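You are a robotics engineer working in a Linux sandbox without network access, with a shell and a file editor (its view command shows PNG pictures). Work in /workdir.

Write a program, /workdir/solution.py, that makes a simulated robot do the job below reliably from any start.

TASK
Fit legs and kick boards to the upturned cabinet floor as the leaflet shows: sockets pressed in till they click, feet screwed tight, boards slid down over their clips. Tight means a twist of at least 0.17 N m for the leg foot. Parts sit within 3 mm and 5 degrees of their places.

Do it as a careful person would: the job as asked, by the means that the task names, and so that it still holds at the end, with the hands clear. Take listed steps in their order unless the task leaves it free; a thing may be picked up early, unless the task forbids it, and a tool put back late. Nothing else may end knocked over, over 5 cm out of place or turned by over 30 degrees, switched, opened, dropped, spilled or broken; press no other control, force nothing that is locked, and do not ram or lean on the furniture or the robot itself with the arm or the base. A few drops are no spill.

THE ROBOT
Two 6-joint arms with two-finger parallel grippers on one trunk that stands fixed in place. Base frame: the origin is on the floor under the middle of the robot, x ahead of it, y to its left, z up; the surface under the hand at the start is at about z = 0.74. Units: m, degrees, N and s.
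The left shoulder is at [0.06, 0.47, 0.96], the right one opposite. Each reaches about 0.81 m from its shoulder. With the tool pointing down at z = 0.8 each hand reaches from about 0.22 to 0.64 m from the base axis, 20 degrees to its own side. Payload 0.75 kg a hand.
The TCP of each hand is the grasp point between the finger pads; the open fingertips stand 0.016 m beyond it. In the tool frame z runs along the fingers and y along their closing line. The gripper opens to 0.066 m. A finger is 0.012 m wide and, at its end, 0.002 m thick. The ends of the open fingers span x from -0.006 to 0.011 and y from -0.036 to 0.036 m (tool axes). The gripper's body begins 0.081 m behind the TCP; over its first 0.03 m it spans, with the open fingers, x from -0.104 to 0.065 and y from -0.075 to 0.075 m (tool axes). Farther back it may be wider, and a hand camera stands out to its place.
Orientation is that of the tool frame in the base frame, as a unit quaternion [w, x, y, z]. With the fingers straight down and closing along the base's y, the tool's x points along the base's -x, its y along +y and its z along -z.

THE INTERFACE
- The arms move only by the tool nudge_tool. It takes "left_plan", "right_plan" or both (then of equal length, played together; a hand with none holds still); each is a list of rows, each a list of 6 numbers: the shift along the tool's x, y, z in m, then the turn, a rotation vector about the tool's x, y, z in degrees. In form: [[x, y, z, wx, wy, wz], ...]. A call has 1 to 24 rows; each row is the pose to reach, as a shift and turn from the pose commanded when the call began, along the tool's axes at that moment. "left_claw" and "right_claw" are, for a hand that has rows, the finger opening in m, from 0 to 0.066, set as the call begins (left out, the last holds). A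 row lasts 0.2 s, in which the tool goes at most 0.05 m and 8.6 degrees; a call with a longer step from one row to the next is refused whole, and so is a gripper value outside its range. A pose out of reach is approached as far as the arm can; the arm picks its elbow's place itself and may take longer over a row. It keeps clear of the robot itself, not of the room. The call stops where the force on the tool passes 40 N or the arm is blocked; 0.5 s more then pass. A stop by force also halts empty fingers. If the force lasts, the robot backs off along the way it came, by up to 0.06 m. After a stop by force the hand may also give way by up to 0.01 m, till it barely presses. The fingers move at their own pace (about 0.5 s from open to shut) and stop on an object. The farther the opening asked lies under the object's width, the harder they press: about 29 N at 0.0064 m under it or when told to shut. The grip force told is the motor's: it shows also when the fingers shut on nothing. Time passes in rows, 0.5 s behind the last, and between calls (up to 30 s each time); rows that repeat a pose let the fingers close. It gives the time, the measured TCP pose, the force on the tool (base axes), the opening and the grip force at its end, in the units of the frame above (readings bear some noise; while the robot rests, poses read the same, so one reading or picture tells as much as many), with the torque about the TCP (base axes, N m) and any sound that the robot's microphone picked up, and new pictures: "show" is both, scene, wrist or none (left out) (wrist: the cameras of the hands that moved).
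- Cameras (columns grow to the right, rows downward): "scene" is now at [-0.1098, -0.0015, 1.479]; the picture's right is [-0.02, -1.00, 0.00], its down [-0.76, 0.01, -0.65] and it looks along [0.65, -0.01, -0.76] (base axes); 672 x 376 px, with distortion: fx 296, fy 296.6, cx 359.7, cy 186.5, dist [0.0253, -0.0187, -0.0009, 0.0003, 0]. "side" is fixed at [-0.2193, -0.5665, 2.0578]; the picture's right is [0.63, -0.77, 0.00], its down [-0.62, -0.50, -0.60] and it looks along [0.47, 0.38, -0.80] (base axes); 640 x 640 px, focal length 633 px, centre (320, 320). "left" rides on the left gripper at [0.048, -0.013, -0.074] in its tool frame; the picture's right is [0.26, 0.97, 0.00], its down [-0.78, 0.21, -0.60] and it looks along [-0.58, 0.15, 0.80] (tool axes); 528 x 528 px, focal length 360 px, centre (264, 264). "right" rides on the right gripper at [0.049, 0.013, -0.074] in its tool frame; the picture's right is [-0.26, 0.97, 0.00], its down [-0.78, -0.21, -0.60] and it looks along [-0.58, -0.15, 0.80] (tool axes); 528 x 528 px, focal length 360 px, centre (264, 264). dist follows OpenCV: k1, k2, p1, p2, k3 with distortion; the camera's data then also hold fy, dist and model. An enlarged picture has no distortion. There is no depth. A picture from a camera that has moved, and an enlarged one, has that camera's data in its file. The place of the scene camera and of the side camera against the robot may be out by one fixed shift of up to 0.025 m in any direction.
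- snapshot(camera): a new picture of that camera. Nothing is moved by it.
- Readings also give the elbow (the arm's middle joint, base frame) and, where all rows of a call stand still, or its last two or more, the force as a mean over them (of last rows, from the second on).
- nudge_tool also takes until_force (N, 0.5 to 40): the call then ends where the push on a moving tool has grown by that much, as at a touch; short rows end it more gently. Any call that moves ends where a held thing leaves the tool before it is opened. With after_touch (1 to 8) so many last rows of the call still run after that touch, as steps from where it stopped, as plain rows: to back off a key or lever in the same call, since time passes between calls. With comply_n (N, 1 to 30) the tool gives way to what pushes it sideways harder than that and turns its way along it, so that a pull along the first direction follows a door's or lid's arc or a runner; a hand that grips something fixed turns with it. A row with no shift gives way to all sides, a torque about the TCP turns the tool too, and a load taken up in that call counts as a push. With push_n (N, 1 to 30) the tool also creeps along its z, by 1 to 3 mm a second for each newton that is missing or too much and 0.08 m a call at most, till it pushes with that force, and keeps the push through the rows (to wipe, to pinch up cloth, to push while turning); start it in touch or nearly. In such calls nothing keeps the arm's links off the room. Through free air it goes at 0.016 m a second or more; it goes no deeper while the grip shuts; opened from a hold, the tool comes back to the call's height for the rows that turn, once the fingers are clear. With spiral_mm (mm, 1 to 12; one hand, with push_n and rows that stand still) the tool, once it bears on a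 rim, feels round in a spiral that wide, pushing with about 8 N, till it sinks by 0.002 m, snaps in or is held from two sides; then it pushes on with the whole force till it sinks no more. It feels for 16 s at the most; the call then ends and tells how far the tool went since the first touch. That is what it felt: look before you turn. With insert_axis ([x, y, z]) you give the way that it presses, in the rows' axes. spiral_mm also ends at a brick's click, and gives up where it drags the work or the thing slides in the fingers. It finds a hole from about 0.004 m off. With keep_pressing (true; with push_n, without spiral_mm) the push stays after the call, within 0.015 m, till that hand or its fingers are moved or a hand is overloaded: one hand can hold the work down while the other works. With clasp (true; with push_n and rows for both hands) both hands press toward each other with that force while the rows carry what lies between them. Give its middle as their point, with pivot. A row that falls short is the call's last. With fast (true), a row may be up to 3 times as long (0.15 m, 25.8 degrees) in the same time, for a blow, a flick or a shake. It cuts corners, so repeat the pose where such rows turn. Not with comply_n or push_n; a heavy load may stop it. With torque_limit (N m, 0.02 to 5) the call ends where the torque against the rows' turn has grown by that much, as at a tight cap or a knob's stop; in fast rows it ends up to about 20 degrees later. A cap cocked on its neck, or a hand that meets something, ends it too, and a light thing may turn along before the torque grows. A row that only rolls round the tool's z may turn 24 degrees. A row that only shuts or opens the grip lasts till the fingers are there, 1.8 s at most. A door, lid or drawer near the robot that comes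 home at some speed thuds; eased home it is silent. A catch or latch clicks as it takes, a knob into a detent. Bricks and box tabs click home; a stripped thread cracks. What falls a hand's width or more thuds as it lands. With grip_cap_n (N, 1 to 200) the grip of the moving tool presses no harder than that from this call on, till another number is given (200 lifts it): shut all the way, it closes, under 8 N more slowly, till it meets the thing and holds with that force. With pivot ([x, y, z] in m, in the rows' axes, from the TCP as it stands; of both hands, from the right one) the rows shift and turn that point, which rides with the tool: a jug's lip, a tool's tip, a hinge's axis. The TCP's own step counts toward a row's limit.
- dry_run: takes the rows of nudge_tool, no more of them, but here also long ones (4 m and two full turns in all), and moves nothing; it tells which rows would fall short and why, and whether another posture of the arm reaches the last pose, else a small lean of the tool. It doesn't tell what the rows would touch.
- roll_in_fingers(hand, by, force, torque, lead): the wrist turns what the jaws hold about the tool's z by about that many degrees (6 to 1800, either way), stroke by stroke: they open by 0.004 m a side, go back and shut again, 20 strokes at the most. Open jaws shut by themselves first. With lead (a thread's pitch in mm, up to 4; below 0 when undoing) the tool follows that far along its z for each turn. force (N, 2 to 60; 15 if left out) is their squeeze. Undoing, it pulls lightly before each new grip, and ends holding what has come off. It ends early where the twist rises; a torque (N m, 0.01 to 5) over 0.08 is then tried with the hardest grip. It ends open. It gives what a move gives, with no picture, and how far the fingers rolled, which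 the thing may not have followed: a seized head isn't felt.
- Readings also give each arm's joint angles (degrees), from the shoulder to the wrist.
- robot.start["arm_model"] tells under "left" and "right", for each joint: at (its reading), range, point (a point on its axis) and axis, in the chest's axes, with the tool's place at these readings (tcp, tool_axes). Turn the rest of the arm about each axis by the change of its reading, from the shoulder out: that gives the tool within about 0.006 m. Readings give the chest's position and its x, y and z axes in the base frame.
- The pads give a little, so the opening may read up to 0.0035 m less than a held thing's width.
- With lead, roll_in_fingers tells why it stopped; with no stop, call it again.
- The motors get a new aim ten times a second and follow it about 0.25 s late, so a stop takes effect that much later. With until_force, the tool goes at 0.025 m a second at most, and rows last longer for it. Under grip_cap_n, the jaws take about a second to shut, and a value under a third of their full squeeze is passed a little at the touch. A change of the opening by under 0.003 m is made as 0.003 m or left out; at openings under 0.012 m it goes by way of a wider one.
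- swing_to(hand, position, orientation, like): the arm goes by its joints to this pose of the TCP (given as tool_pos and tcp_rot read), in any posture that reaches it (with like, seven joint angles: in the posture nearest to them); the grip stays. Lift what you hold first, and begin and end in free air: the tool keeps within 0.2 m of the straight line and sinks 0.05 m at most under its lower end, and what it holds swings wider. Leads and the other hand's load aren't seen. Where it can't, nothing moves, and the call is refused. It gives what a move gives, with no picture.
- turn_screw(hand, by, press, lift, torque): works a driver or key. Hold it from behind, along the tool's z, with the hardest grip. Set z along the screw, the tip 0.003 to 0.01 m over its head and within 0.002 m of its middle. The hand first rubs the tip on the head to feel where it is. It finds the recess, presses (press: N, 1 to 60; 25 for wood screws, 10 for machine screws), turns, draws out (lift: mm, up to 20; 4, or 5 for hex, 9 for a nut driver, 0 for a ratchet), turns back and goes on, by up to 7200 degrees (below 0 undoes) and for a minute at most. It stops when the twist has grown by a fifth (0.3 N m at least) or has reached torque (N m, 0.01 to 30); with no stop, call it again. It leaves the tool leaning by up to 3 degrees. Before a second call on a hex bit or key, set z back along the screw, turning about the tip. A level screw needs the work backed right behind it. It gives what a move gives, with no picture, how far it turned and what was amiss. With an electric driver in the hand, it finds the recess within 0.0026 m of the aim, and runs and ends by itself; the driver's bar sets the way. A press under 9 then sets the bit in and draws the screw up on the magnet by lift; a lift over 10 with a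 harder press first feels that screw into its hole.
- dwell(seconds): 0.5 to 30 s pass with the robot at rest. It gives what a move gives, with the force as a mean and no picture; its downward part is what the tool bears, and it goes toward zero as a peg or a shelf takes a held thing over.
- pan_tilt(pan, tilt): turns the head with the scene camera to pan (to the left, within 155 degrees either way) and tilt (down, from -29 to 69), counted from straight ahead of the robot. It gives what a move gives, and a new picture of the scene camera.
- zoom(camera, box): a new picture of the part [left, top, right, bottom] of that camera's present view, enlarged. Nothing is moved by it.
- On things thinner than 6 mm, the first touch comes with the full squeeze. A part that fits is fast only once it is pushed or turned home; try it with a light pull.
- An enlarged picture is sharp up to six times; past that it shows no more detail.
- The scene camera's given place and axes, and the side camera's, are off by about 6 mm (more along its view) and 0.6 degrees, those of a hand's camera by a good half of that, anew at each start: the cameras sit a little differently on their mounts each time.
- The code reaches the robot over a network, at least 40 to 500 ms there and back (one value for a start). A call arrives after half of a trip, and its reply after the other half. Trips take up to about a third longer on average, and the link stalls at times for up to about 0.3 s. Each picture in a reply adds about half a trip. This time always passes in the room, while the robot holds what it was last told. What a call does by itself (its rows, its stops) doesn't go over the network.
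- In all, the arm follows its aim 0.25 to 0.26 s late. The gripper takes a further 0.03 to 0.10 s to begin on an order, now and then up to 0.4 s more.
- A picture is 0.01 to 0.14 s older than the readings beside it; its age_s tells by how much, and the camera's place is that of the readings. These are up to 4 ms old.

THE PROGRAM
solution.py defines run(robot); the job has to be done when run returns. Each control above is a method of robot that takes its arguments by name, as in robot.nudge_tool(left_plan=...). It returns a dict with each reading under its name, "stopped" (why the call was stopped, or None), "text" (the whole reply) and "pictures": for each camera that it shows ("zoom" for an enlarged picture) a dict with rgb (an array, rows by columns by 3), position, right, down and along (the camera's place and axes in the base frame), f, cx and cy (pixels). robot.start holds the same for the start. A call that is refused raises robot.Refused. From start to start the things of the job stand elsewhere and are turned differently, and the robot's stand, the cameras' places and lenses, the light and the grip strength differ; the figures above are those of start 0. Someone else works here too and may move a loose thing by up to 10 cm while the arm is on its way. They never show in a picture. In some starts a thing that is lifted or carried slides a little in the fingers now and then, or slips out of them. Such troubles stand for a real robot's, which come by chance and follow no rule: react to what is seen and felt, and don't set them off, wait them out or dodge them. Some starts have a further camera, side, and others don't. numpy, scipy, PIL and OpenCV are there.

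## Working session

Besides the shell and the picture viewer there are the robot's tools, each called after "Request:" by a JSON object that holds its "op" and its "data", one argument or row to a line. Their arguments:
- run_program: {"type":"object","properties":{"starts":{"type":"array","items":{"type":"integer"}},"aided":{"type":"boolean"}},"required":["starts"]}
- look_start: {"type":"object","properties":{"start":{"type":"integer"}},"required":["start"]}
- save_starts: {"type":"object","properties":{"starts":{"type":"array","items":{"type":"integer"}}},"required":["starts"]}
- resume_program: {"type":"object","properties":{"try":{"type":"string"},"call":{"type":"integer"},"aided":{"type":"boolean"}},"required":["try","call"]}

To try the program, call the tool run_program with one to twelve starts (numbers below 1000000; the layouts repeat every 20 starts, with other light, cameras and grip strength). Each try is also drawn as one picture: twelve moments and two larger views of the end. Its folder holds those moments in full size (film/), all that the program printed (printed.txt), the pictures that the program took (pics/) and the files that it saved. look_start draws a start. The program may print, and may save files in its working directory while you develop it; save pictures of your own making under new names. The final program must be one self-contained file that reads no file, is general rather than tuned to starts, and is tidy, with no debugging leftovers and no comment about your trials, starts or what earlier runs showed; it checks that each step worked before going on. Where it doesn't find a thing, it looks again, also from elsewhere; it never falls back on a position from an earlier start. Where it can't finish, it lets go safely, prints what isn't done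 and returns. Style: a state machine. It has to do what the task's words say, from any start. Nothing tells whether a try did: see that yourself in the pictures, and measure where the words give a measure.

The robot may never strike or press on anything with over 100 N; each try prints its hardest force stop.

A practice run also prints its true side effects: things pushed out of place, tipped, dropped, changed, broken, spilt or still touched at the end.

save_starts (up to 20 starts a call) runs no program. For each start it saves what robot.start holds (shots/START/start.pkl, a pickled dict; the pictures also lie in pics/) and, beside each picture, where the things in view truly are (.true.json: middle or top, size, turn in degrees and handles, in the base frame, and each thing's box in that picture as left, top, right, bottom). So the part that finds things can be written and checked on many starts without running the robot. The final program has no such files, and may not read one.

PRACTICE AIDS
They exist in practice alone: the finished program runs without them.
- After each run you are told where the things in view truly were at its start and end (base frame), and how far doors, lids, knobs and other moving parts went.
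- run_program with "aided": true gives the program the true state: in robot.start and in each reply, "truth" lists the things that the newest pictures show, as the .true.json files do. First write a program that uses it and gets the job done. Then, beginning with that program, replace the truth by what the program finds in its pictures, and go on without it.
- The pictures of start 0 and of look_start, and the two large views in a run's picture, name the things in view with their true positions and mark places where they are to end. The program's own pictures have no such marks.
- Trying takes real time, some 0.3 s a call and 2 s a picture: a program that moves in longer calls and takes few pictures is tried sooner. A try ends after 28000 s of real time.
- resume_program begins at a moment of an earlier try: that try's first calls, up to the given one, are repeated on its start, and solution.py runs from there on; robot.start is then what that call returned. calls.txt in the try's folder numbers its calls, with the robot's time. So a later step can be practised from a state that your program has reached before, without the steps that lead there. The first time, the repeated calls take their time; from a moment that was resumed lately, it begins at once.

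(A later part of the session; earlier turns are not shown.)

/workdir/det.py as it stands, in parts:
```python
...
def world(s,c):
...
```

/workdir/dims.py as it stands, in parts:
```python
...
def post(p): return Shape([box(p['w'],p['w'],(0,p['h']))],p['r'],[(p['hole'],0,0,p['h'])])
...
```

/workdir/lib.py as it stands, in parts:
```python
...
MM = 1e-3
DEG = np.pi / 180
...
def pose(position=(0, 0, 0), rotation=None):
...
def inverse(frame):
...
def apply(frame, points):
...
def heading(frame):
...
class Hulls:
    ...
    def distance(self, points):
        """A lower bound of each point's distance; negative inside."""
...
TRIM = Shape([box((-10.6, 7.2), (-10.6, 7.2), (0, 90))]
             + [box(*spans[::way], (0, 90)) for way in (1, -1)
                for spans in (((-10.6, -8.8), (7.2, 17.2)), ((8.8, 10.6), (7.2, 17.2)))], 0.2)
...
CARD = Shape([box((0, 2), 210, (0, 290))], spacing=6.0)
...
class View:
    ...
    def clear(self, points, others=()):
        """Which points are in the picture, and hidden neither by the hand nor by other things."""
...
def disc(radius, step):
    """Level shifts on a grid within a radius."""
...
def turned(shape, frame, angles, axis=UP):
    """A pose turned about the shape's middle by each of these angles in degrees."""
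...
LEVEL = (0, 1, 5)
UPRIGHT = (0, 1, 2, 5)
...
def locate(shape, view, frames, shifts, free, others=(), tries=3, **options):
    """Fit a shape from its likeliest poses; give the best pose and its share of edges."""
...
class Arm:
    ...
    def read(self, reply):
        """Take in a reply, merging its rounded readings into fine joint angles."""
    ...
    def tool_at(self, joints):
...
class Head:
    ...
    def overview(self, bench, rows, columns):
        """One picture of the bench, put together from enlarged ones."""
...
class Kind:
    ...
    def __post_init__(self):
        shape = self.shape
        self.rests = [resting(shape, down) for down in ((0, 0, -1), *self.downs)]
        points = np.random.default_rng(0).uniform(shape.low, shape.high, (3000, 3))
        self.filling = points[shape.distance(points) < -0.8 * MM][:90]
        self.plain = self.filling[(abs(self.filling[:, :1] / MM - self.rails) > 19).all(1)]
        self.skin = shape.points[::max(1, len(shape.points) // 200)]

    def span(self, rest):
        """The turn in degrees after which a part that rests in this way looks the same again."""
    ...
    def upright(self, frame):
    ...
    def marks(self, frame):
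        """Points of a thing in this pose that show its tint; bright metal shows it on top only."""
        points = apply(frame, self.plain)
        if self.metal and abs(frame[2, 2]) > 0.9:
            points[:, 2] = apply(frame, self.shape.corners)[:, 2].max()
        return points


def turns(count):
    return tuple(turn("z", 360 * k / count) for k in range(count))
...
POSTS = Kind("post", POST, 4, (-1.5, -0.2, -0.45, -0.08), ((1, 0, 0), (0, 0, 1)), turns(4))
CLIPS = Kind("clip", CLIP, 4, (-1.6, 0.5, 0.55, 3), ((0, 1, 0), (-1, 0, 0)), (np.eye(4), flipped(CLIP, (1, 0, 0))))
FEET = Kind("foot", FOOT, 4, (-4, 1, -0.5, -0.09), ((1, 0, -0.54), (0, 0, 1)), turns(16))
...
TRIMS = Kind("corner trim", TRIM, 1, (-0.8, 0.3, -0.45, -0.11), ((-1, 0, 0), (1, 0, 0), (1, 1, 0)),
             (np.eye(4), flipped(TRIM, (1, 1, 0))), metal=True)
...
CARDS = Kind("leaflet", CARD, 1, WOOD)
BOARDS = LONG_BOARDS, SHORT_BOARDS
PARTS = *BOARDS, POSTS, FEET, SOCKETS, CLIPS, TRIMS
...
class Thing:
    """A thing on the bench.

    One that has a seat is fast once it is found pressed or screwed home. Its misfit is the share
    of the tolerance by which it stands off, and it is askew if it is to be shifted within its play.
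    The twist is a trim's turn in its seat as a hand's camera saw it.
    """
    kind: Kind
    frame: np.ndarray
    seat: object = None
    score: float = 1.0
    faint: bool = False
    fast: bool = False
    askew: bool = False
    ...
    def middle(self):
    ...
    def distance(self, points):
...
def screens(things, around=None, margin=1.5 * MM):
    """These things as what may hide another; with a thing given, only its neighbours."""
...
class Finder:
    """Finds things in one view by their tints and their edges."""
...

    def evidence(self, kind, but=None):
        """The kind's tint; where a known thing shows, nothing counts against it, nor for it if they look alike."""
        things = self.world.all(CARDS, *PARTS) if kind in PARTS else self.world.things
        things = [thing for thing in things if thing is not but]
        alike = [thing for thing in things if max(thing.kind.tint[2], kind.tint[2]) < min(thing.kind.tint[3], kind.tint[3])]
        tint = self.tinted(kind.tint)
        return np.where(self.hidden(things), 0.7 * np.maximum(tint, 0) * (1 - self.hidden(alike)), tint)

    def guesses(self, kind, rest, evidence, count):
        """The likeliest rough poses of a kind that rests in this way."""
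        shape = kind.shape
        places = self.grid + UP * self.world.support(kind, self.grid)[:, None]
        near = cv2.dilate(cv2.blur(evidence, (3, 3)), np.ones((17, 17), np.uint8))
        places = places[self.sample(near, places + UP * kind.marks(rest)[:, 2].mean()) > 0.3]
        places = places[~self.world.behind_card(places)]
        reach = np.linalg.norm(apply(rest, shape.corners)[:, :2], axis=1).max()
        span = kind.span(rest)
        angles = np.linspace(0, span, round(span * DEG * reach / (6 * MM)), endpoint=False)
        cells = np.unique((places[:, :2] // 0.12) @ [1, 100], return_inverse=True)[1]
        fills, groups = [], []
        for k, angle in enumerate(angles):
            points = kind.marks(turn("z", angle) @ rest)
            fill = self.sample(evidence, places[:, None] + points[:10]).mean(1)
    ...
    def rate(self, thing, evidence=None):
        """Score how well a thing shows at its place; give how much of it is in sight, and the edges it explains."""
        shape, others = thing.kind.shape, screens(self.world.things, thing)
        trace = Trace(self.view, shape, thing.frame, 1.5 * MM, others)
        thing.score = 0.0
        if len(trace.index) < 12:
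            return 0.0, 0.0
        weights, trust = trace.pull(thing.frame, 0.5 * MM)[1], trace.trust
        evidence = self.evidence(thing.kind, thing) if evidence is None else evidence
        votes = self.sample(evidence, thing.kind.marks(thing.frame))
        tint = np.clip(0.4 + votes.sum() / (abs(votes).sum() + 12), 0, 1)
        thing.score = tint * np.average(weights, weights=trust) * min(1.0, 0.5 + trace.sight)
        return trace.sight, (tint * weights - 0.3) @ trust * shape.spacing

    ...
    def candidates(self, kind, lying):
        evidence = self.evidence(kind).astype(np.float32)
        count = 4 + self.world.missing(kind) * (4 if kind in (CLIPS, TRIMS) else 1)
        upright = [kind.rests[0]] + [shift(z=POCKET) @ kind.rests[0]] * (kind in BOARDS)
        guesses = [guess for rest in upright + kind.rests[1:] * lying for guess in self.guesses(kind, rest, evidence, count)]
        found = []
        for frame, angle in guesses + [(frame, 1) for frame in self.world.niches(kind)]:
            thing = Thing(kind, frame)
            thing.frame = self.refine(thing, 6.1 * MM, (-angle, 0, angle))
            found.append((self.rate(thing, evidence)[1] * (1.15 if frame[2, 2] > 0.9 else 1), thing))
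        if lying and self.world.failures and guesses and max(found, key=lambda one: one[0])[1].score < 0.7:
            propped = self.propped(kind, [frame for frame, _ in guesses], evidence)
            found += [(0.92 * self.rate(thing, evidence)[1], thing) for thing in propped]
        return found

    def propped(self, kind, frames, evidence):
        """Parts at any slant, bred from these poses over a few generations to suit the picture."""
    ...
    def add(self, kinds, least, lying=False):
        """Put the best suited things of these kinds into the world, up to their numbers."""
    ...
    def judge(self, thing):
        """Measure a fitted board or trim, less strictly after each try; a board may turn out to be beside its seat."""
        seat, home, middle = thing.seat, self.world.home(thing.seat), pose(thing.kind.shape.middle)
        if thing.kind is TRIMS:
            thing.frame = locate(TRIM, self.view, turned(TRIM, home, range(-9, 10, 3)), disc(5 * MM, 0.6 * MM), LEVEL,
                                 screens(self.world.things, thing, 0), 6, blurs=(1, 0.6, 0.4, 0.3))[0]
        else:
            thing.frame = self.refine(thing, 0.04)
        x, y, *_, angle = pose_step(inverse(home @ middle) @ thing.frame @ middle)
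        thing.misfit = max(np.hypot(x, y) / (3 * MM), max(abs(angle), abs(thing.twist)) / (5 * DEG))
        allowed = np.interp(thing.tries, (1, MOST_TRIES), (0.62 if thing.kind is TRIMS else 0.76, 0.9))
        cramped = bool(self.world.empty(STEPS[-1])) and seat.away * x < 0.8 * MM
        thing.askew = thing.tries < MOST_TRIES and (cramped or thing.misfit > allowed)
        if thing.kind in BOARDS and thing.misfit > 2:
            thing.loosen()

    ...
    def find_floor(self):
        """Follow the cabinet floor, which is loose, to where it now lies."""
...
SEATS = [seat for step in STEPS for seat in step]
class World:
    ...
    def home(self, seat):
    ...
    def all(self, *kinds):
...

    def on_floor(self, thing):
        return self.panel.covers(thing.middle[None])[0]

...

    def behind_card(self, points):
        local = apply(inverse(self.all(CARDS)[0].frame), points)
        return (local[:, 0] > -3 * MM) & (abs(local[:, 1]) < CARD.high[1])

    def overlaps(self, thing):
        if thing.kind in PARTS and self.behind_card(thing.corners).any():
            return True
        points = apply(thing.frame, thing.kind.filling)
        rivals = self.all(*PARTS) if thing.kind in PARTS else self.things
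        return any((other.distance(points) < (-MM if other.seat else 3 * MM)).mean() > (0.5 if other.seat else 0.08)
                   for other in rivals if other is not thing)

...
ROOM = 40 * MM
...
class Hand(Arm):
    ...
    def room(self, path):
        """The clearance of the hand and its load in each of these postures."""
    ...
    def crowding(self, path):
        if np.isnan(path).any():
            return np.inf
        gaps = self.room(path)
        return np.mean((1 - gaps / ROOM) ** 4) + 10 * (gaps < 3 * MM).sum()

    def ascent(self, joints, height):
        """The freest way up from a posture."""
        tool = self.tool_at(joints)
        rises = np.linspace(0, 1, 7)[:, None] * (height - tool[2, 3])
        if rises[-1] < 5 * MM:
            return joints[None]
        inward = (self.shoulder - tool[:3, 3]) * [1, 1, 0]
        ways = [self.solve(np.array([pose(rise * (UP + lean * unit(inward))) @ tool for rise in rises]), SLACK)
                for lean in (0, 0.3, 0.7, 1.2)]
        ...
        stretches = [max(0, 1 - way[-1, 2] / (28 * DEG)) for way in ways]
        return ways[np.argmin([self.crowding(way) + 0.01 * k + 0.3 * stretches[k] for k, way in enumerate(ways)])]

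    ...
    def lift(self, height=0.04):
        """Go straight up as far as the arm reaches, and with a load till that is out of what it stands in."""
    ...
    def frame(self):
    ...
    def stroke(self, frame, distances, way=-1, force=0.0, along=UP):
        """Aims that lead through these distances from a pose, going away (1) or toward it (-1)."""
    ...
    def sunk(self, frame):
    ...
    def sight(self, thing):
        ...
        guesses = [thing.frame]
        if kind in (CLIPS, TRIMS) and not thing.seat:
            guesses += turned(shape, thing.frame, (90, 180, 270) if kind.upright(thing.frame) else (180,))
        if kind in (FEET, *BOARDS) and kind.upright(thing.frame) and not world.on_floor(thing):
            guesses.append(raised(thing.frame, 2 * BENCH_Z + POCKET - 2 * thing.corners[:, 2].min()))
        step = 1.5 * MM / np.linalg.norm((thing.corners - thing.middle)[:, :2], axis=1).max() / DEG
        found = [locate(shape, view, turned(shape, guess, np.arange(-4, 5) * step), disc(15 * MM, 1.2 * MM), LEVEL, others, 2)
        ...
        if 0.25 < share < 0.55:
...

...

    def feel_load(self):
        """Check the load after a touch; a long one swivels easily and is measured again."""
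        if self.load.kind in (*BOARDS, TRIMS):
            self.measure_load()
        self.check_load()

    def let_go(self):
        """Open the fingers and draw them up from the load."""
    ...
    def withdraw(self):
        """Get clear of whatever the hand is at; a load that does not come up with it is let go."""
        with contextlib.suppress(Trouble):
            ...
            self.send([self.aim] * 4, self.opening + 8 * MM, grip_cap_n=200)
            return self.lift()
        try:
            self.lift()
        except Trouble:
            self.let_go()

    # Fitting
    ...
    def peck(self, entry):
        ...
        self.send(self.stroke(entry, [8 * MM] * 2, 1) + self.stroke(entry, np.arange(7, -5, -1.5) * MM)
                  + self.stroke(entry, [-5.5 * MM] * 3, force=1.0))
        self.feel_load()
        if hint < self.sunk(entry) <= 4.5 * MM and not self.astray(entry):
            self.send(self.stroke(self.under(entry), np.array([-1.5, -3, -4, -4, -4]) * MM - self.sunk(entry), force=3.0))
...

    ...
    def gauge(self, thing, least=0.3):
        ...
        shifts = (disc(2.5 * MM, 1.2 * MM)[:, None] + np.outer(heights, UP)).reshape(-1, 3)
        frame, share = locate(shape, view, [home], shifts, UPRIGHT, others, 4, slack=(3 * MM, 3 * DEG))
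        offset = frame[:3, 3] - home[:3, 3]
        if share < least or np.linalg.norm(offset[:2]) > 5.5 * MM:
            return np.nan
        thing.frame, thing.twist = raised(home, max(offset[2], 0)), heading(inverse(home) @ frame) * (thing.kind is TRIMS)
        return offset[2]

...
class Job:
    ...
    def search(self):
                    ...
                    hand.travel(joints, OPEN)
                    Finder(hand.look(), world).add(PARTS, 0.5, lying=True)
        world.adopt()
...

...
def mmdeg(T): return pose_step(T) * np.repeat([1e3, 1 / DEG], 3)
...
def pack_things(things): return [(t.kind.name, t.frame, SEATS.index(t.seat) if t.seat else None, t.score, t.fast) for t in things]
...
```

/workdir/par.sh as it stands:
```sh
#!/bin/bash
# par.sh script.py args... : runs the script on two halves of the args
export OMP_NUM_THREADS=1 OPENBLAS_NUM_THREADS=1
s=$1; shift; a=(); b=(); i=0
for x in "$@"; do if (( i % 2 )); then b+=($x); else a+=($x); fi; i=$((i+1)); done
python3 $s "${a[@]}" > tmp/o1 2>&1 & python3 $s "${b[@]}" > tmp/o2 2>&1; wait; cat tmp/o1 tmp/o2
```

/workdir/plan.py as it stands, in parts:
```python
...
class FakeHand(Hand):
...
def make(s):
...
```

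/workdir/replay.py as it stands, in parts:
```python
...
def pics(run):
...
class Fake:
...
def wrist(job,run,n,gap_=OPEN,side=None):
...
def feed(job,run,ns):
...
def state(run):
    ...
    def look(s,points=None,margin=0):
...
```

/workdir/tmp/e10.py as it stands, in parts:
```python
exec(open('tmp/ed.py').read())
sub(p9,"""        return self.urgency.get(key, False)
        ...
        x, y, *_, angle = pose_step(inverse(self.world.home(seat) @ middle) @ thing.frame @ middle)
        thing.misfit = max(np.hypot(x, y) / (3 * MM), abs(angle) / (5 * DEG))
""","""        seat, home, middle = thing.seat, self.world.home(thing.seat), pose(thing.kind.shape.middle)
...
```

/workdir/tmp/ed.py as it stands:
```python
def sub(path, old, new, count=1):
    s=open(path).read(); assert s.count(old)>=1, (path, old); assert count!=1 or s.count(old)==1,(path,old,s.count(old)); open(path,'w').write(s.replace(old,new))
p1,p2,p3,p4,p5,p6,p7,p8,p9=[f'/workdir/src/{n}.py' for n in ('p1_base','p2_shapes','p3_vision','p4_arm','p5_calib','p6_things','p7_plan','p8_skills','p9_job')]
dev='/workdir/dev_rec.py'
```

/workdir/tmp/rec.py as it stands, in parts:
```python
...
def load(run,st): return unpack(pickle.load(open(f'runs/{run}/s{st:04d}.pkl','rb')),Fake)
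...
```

View /workdir/tmp/s.jpg

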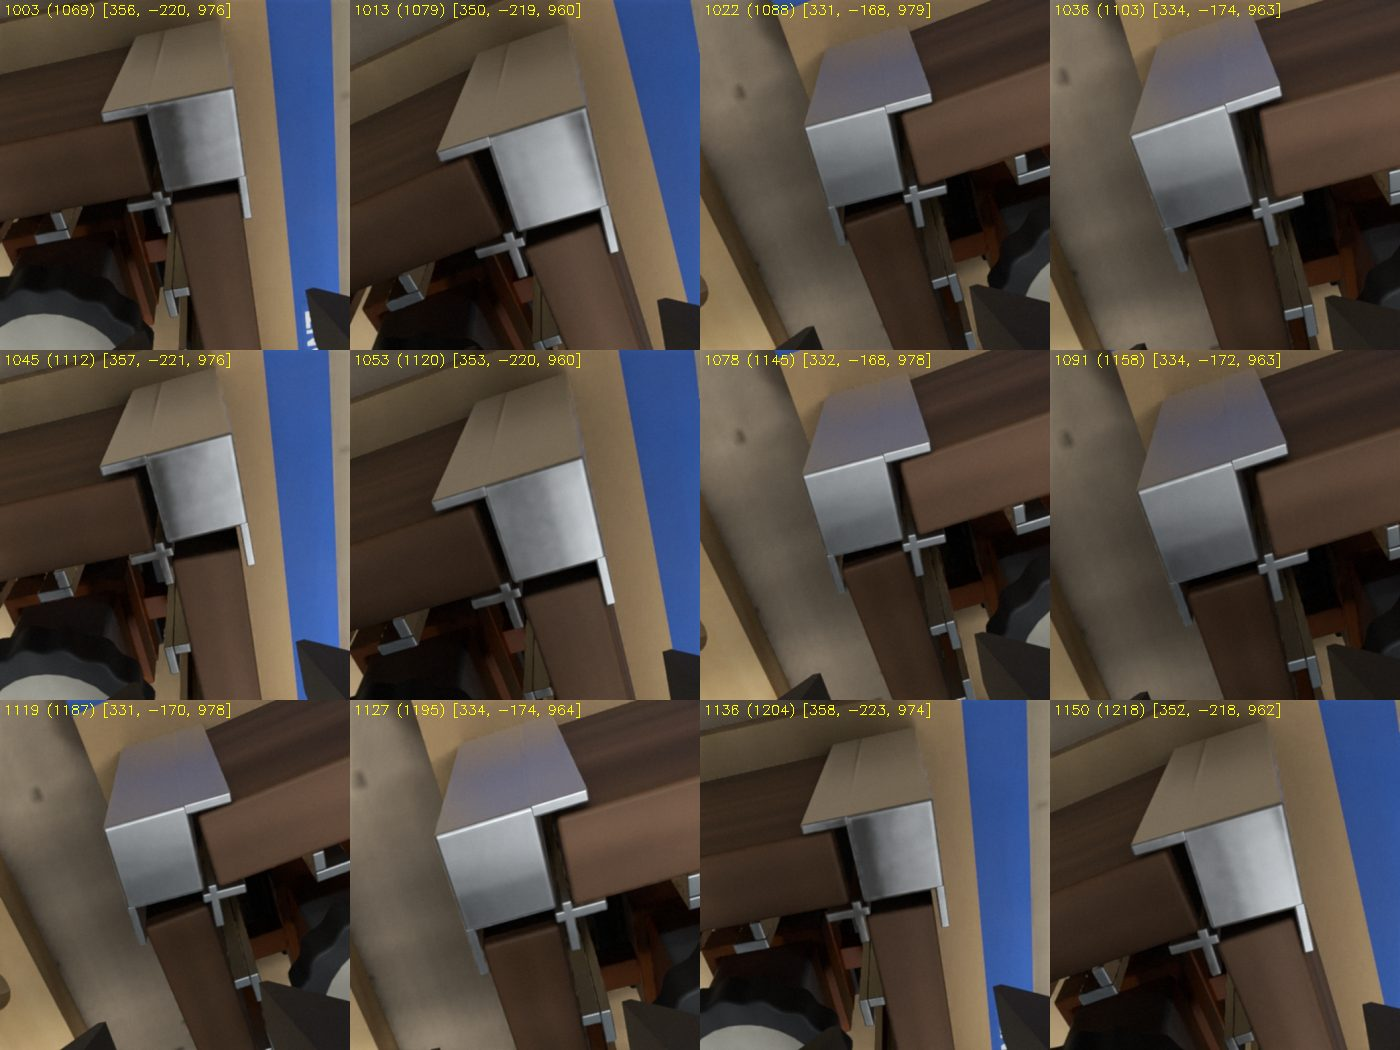

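```bash
cd /workdir && export OMP_NUM_THREADS=1 OPENBLAS_NUM_THREADS=1; cat > tmp/r93.py <<'E'
import sys; sys.path.insert(0,'.')
from replay import *
import lib,time,os
for run in sys.argv[1:]:
    run='035_start'+run
    if not os.path.exists(f'runs/{run}/state.pkl'): os.system(f'python3 replay.py {run} >/dev/null 2>&1')
    job=state(run); w=job.world
    w.things=[t for t in w.things if t.kind not in PARTS]
    for s in SEATS: w.things.append(Thing(s.kind,w.home(s),s,fast=True))
    P=pics(run); N=sorted(P); head=lambda n:json.load(open(P[n][:-3]+'json'))['position'][2]>1.4
    ends=[k for k in range(len(N)-4) if all(head(n) for n in N[k:k+5]) and not head(N[k-1]) and N[k+4]-N[k]==4 and (k+5==len(N) or not head(N[k+5])) and N[k]>N[-1]-260]
    t=w.things[-1]; out=[]
    for k in ends:
        feed(job,run,N[k:k+5]); Finder(job.head.overview(w.bench,1,2),w).find_floor(); s=f'{N[k]} '
        for n in N[k-2:k]:
            h,v=wrist(job,run,n,.03); home=w.home(t.seat)
            fr,sh=locate(TRIM,v,turned(TRIM,home,range(-9,10,3)),disc(6*MM,1.2*MM),LEVEL,screens(w.things,t),4); m=pose(TRIM.middle)
            s+=f'wrist {mmdeg(inverse(home@m)@fr@m)[[0,1,5]].round(1)} {sh:.2f} '
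        for b in w.all(*BOARDS,TRIMS):
            Finder(job.head.look(b.corners,.02),w).judge(b); m=pose(b.kind.shape.middle); s+=f'| {mmdeg(inverse(w.home(b.seat)@m)@b.frame@m)[[0,1,5]].round(1)}'
        out.append(s)
    print(run,*out,sep='\n')
E
time ./par.sh tmp/r93.py 93 95 89 86
```

```text
035_start93
997 wrist [-4.3 -1.6  4.4] 0.30 wrist [-0.6  0.4 -0.7] 0.86 | [-1.5 -0.3 -0.5]| [0.9 0.2 0.2]| [-0.3  1.2  4.8]
1016 wrist [-0.2  0.9 -0.7] 0.73 wrist [-0.7 -0.1 -3.9] 0.83 | [-1.  -0.1 -0.2]| [0.6 0.  0.9]| [-0.9 -0.4 -3.4]
1039 wrist [-0.8 -0.4 -4.4] 0.65 wrist [-0.5 -1.9  2.6] 0.73 | [-1.1 -0.3 -0.4]| [0.6 0.  0.4]| [-0.5 -1.5  4.1]
1056 wrist [-0.5 -0.8  2.6] 0.74 wrist [ 0.1 -0.3 -1.9] 0.89 | [-1.   0.2 -0.4]| [ 0.5 -0.   0.4]| [0.2 0.2 3.6]
1072 wrist [ 0.4 -0.2 -1.7] 0.71 wrist [-0.3 -0.2 -4.9] 0.91 | [-0.9 -0.  -0.2]| [ 0.4 -0.2  0.7]| [-0.4 -0.5 -2.8]
1094 wrist [-0.2 -0.2 -4.2] 0.66 wrist [-0.6 -0.7 -0.3] 0.73 | [-0.9 -0.2 -0.1]| [ 0.1 -0.2  0.2]| [-0.7  0.4  4.3]
1113 wrist [-0.5  0.1 -0.3] 0.73 wrist [-0.5 -0.4 -6.3] 0.87 | [-0.7 -0.8  0.3]| [ 1.6 -0.3  0.7]| [-0.7 -0.4 -5.2]
1130 wrist [-0.3 -1.1 -4.9] 0.69 wrist [ 0.  -1.2  1.1] 0.75 | [-0.6 -0.6  0.2]| [ 1.5 -0.3  0.6]| [-0.1 -0.1  4.9]
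1153 wrist [ 0.2 -0.3  1.2] 0.73 wrist [ 0.8  0.  -4. ] 0.80 | [-0.6 -0.5  0.4]| [ 1.1 -0.2  0.6]| [ 0.3 -0.2 -3.1]
Traceback (most recent call last):
  File "/workdir/tmp/r93.py", line 7, in <module>
    job=state(run); w=job.world
  File "/workdir/replay.py", line 25, in state
    d=pickle.load(open(f'runs/{run}/state.pkl','rb')); job=unpack(d,Fake(run,None)); return job
                  ~~~~^^^^^^^^^^^^^^^^^^^^^^^^^^^^^^
FileNotFoundError: [Errno 2] No such file or directory: 'runs/035_start89/state.pkl'
Traceback (most recent call last):
  File "/workdir/tmp/r93.py", line 7, in <module>
    job=state(run); w=job.world
  File "/workdir/replay.py", line 25, in state
    d=pickle.load(open(f'runs/{run}/state.pkl','rb')); job=unpack(d,Fake(run,None)); return job
                  ~~~~^^^^^^^^^^^^^^^^^^^^^^^^^^^^^^
FileNotFoundError: [Errno 2] No such file or directory: 'runs/035_start95/state.pkl'
real	0m8.757s
user	0m9.283s
sys	0m0.504s
```

```bash
cd /workdir && cat > tmp/e14.py <<'E'
exec(open('tmp/ed.py').read())
# trim: turn from the wrist
sub(p6,'''        """Measure a fitted board or trim, less strictly after each try; a board may turn out to be beside its seat."""''',
'''        """Measure a fitted board or trim, less strictly after each try; a board may turn out to be beside its seat.

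        The trim is too slender to show its turn from afar.
        """''')
sub(p6,'''            thing.frame = locate(TRIM, self.view, turned(TRIM, home, range(-9, 10, 3)), disc(5 * MM, 0.6 * MM), LEVEL,
''','''            thing.frame = locate(TRIM, self.view, turned(TRIM, home, [thing.twist / DEG]), disc(5 * MM, 0.6 * MM), (0, 1),
''')
sub(p6,"max(np.hypot(x, y) / (3 * MM), max(abs(angle), abs(thing.twist)) / (5 * DEG))","max(np.hypot(x, y) / (3 * MM), abs(angle) / (5 * DEG))")
sub(p8,'''        frame, share = locate(shape, view, [home], shifts, UPRIGHT, others, 4, slack=(3 * MM, 3 * DEG))
''','''        frames = turned(shape, home, (0, -4, 4) if thing.kind is TRIMS else (0,))
        frame, share = locate(shape, view, frames, shifts, UPRIGHT, others, 4, slack=(3 * MM, 3 * DEG))
''')
sub(p8,"heading(inverse(home) @ frame) * (thing.kind is TRIMS)","heading(inverse(home) @ frame)")
sub(p6,"The twist is a trim's turn in its seat as a hand's camera saw it.","The twist is its turn in the seat as a hand's camera saw it.")
# slides in the fingers
sub(p8,'''    def feel_load(self):
        """Check the load after a touch; a long one swivels easily and is measured again."""
        if self.load.kind in (*BOARDS, TRIMS):
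''','''    def feel_load(self, balked=False):
        """Check the load after a touch. A long one swivels easily, and one that balks may have slid: these are measured again."""
        if balked or self.load.kind in (*BOARDS, TRIMS):
''')
sub(p8,'''                  + self.stroke(entry, [-5.5 * MM] * 3, force=1.0))
        self.feel_load()
''','''                  + self.stroke(entry, [-5.5 * MM] * 3, force=1.0))
        self.feel_load(self.sunk(entry) <= enough)
''')
sub(p8,'''        """Get clear of whatever the hand is at; a load that does not come up with it is let go."""''',
'''        """Get clear of whatever the hand is at. A foot on its thread is let go, and so is a load that does not come up."""''')
sub(p8,'''            return self.lift()
        try:
            self.lift()
''','''            return self.lift()
        if self.load.kind is FEET and any(post.distance(self.frame[None, :3, 3])[0] < -7 * MM for post in self.world.all(POSTS)):
            return self.let_go()
        try:
            self.lift()
''')
# lying trim
sub(p6,'''        """Points of a thing in this pose that show its tint; bright metal shows it on top only."""
        points = apply(frame, self.plain)
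        if self.metal and abs(frame[2, 2]) > 0.9:
            points[:, 2] = apply(frame, self.shape.corners)[:, 2].max()
        return points
''','''        """Points of a thing in this pose that show its tint; bright metal shows it on top only."""
        points = apply(frame, self.plain)
        if self.metal:
            rates = self.hull[:, :3] @ frame[2, :3]
            roof = self.hull[rates > 0.01]
            points[:, 2] -= ((self.plain @ roof[:, :3].T + roof[:, 3]) / rates[rates > 0.01]).max(1)
        return points
''')
sub(p6,'''        self.skin = shape.points[::max(1, len(shape.points) // 200)]
''','''        self.skin = shape.points[::max(1, len(shape.points) // 200)]
        self.hull = ConvexHull(shape.corners).equations
''')
sub(p6,'''    def evidence(self, kind, but=None):
        """The kind's tint; where a known thing shows, nothing counts against it, nor for it if they look alike."""
        things = self.world.all(CARDS, *PARTS) if kind in PARTS else self.world.things
        things = [thing for thing in things if thing is not but]
        alike = [thing for thing in things if max(thing.kind.tint[2], kind.tint[2]) < min(thing.kind.tint[3], kind.tint[3])]
''','''    def evidence(self, kind, upright, but=None):
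        """The kind's tint; where a known thing shows, nothing counts against it, nor for it if they look alike.

        The leaflet has all tints, and only an upright part stands out against it.
        """
        things = self.world.all(CARDS, *PARTS) if kind in PARTS else self.world.things
        things = [thing for thing in things if thing is not but]
        alike = [thing for thing in things if max(thing.kind.tint[2], kind.tint[2]) < min(thing.kind.tint[3], kind.tint[3])
                 or thing.kind is CARDS and not upright]
''')
sub(p6,"evidence = self.evidence(thing.kind, thing) if evidence is None else evidence","evidence = self.evidence(thing.kind, thing.kind.upright(thing.frame), thing) if evidence is None else evidence")
sub(p6,'''        evidence = self.evidence(kind).astype(np.float32)
''','''        evidence = {upright: self.evidence(kind, upright).astype(np.float32) for upright in (True, False)}
''')
sub(p6,'''        guesses = [guess for rest in upright + kind.rests[1:] * lying for guess in self.guesses(kind, rest, evidence, count)]
''','''        guesses = [guess for rest in upright + kind.rests[1:] * lying
                   for guess in self.guesses(kind, rest, evidence[kind.upright(rest)], count)]
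''')
sub(p6,"found.append((self.rate(thing, evidence)[1] * (1.15","found.append((self.rate(thing, evidence[kind.upright(frame)])[1] * (1.15")
sub(p6,'''            propped = self.propped(kind, [frame for frame, _ in guesses], evidence)
            found += [(0.92 * self.rate(thing, evidence)[1], thing) for thing in propped]
''','''            propped = self.propped(kind, [frame for frame, _ in guesses], evidence[False])
            found += [(0.92 * self.rate(thing, evidence[False])[1], thing) for thing in propped]
''')
sub(p6,"return (local[:, 0] > -3 * MM) & (abs(local[:, 1]) < CARD.high[1])","return (local[:, 0] > margin) & (abs(local[:, 1]) < CARD.high[1])")
sub(p6,"def behind_card(self, points):","def behind_card(self, points, margin):")
sub(p6,"places = places[~self.world.behind_card(places)]","places = places[~self.world.behind_card(places, -10 * MM)]")
sub(p6,"self.behind_card(thing.corners).any()","self.behind_card(thing.corners, 3 * MM).any()")
sub(p8,'''        if kind in (CLIPS, TRIMS) and not thing.seat:
            guesses += turned(shape, thing.frame, (90, 180, 270) if kind.upright(thing.frame) else (180,))
''','''        if kind in (CLIPS, TRIMS) and not thing.seat:
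            guesses += turned(shape, thing.frame, (90, 180, 270) if kind.upright(thing.frame) else (180,))
        if kind is TRIMS and not kind.upright(thing.frame):
            guesses += turned(shape, thing.frame, (90, 180, 270), thing.frame[:3, 2])
''')
sub(p9,"Finder(hand.look(), world).add(PARTS, 0.5, lying=True)","Finder(hand.look(), world).add(PARTS, 0.42, lying=True)")
# carrying
sub(p8,'''        gaps = self.room(path)
        return np.mean((1 - gaps / ROOM) ** 4) + 10 * (gaps < 3 * MM).sum()
''','''        gaps = self.room(path)
        return np.mean((1 - gaps / ROOM) ** 4) + 10 * (gaps < 3 * MM).sum()

    def exposure(self, path):
        """The cost of bearing a load high, or near the bench's edge, from where it would fall far."""
        if not self.load or np.isnan(path).any():
            return 0.0
        middles = apply(self.tool_at(path) @ self.hold, self.load.kind.shape.middle[None])[:, 0]
        return np.mean(0.03 * self.world.brink(middles) + 0.1 * np.maximum(middles[:, 2] - 0.87, 0))
''')
sub(p8,"        return ways[np.argmin([self.crowding(way) + 0.01 * k + 0.3 * stretches[k] for k, way in enumerate(ways)])]",
"        return ways[np.argmin([self.crowding(way) + self.exposure(way) + 0.01 * k + 0.3 * stretches[k] for k, way in enumerate(ways)])]")
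sub(p6,'''    def on_floor(self, thing):''','''    def brink(self, points):
        """How near points are to the bench's edge: 0 at a hand's width from it, and 1 on it."""
        inside = np.minimum(points[..., :2] - self.bench[0], self.bench[1] - points[..., :2]).min(-1)
        return np.maximum(1 - inside / 0.1, 0) ** 2

    def on_floor(self, thing):''')
E
python3 tmp/e14.py && python3 build.py lib && grep -n "evidence(" src/*.py tmp/*.py det.py | grep -v "^tmp/e14\|^src/p6" | head; cat > tmp/trav.py <<'E'
import sys; sys.path.insert(0,'/workdir')
from plan import *
T=[]; real=FakeHand.travel
def travel(s,goal,*a):
    if s.load: T.append(dict(side=s.side,joints=s.joints,goal=goal,hold=s.hold,opening=s.opening,things=pack_things(s.world.things),load=s.world.things.index(s.load),bench=s.world.bench))
    real(s,goal,*a)
FakeHand.travel=travel
for s in map(int,sys.argv[1:]):
    T.clear(); j=make(s); j.run(j.choose); pickle.dump(T,open(f'tmp/trav{s}.pkl','wb'))
E
time ./par.sh tmp/trav.py 17 9
```

```text
tmp/rec2.py:5:f=Finder(v,W); ev=f.evidence(kind).astype(np.float32); ims=[]; seeds=[]
tmp/rec3.py:5:f=Finder(v,W); ev=f.evidence(kind).astype(np.float32); ims=[]; R=[]
real	1m46.757s
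user	3m9.329s
sys	0m8.304s
```

```bash
cd /workdir && wc -l src/*.py && ls runs | tail -5
```

```text
   109 src/p1_base.py
   172 src/p2_shapes.py
   255 src/p3_vision.py
   196 src/p4_arm.py
   126 src/p5_calib.py
   577 src/p6_things.py
   356 src/p7_plan.py
   615 src/p8_skills.py
   268 src/p9_job.py
  2674 total
035_start92
035_start93
035_start95
035_start97
035_start99
```

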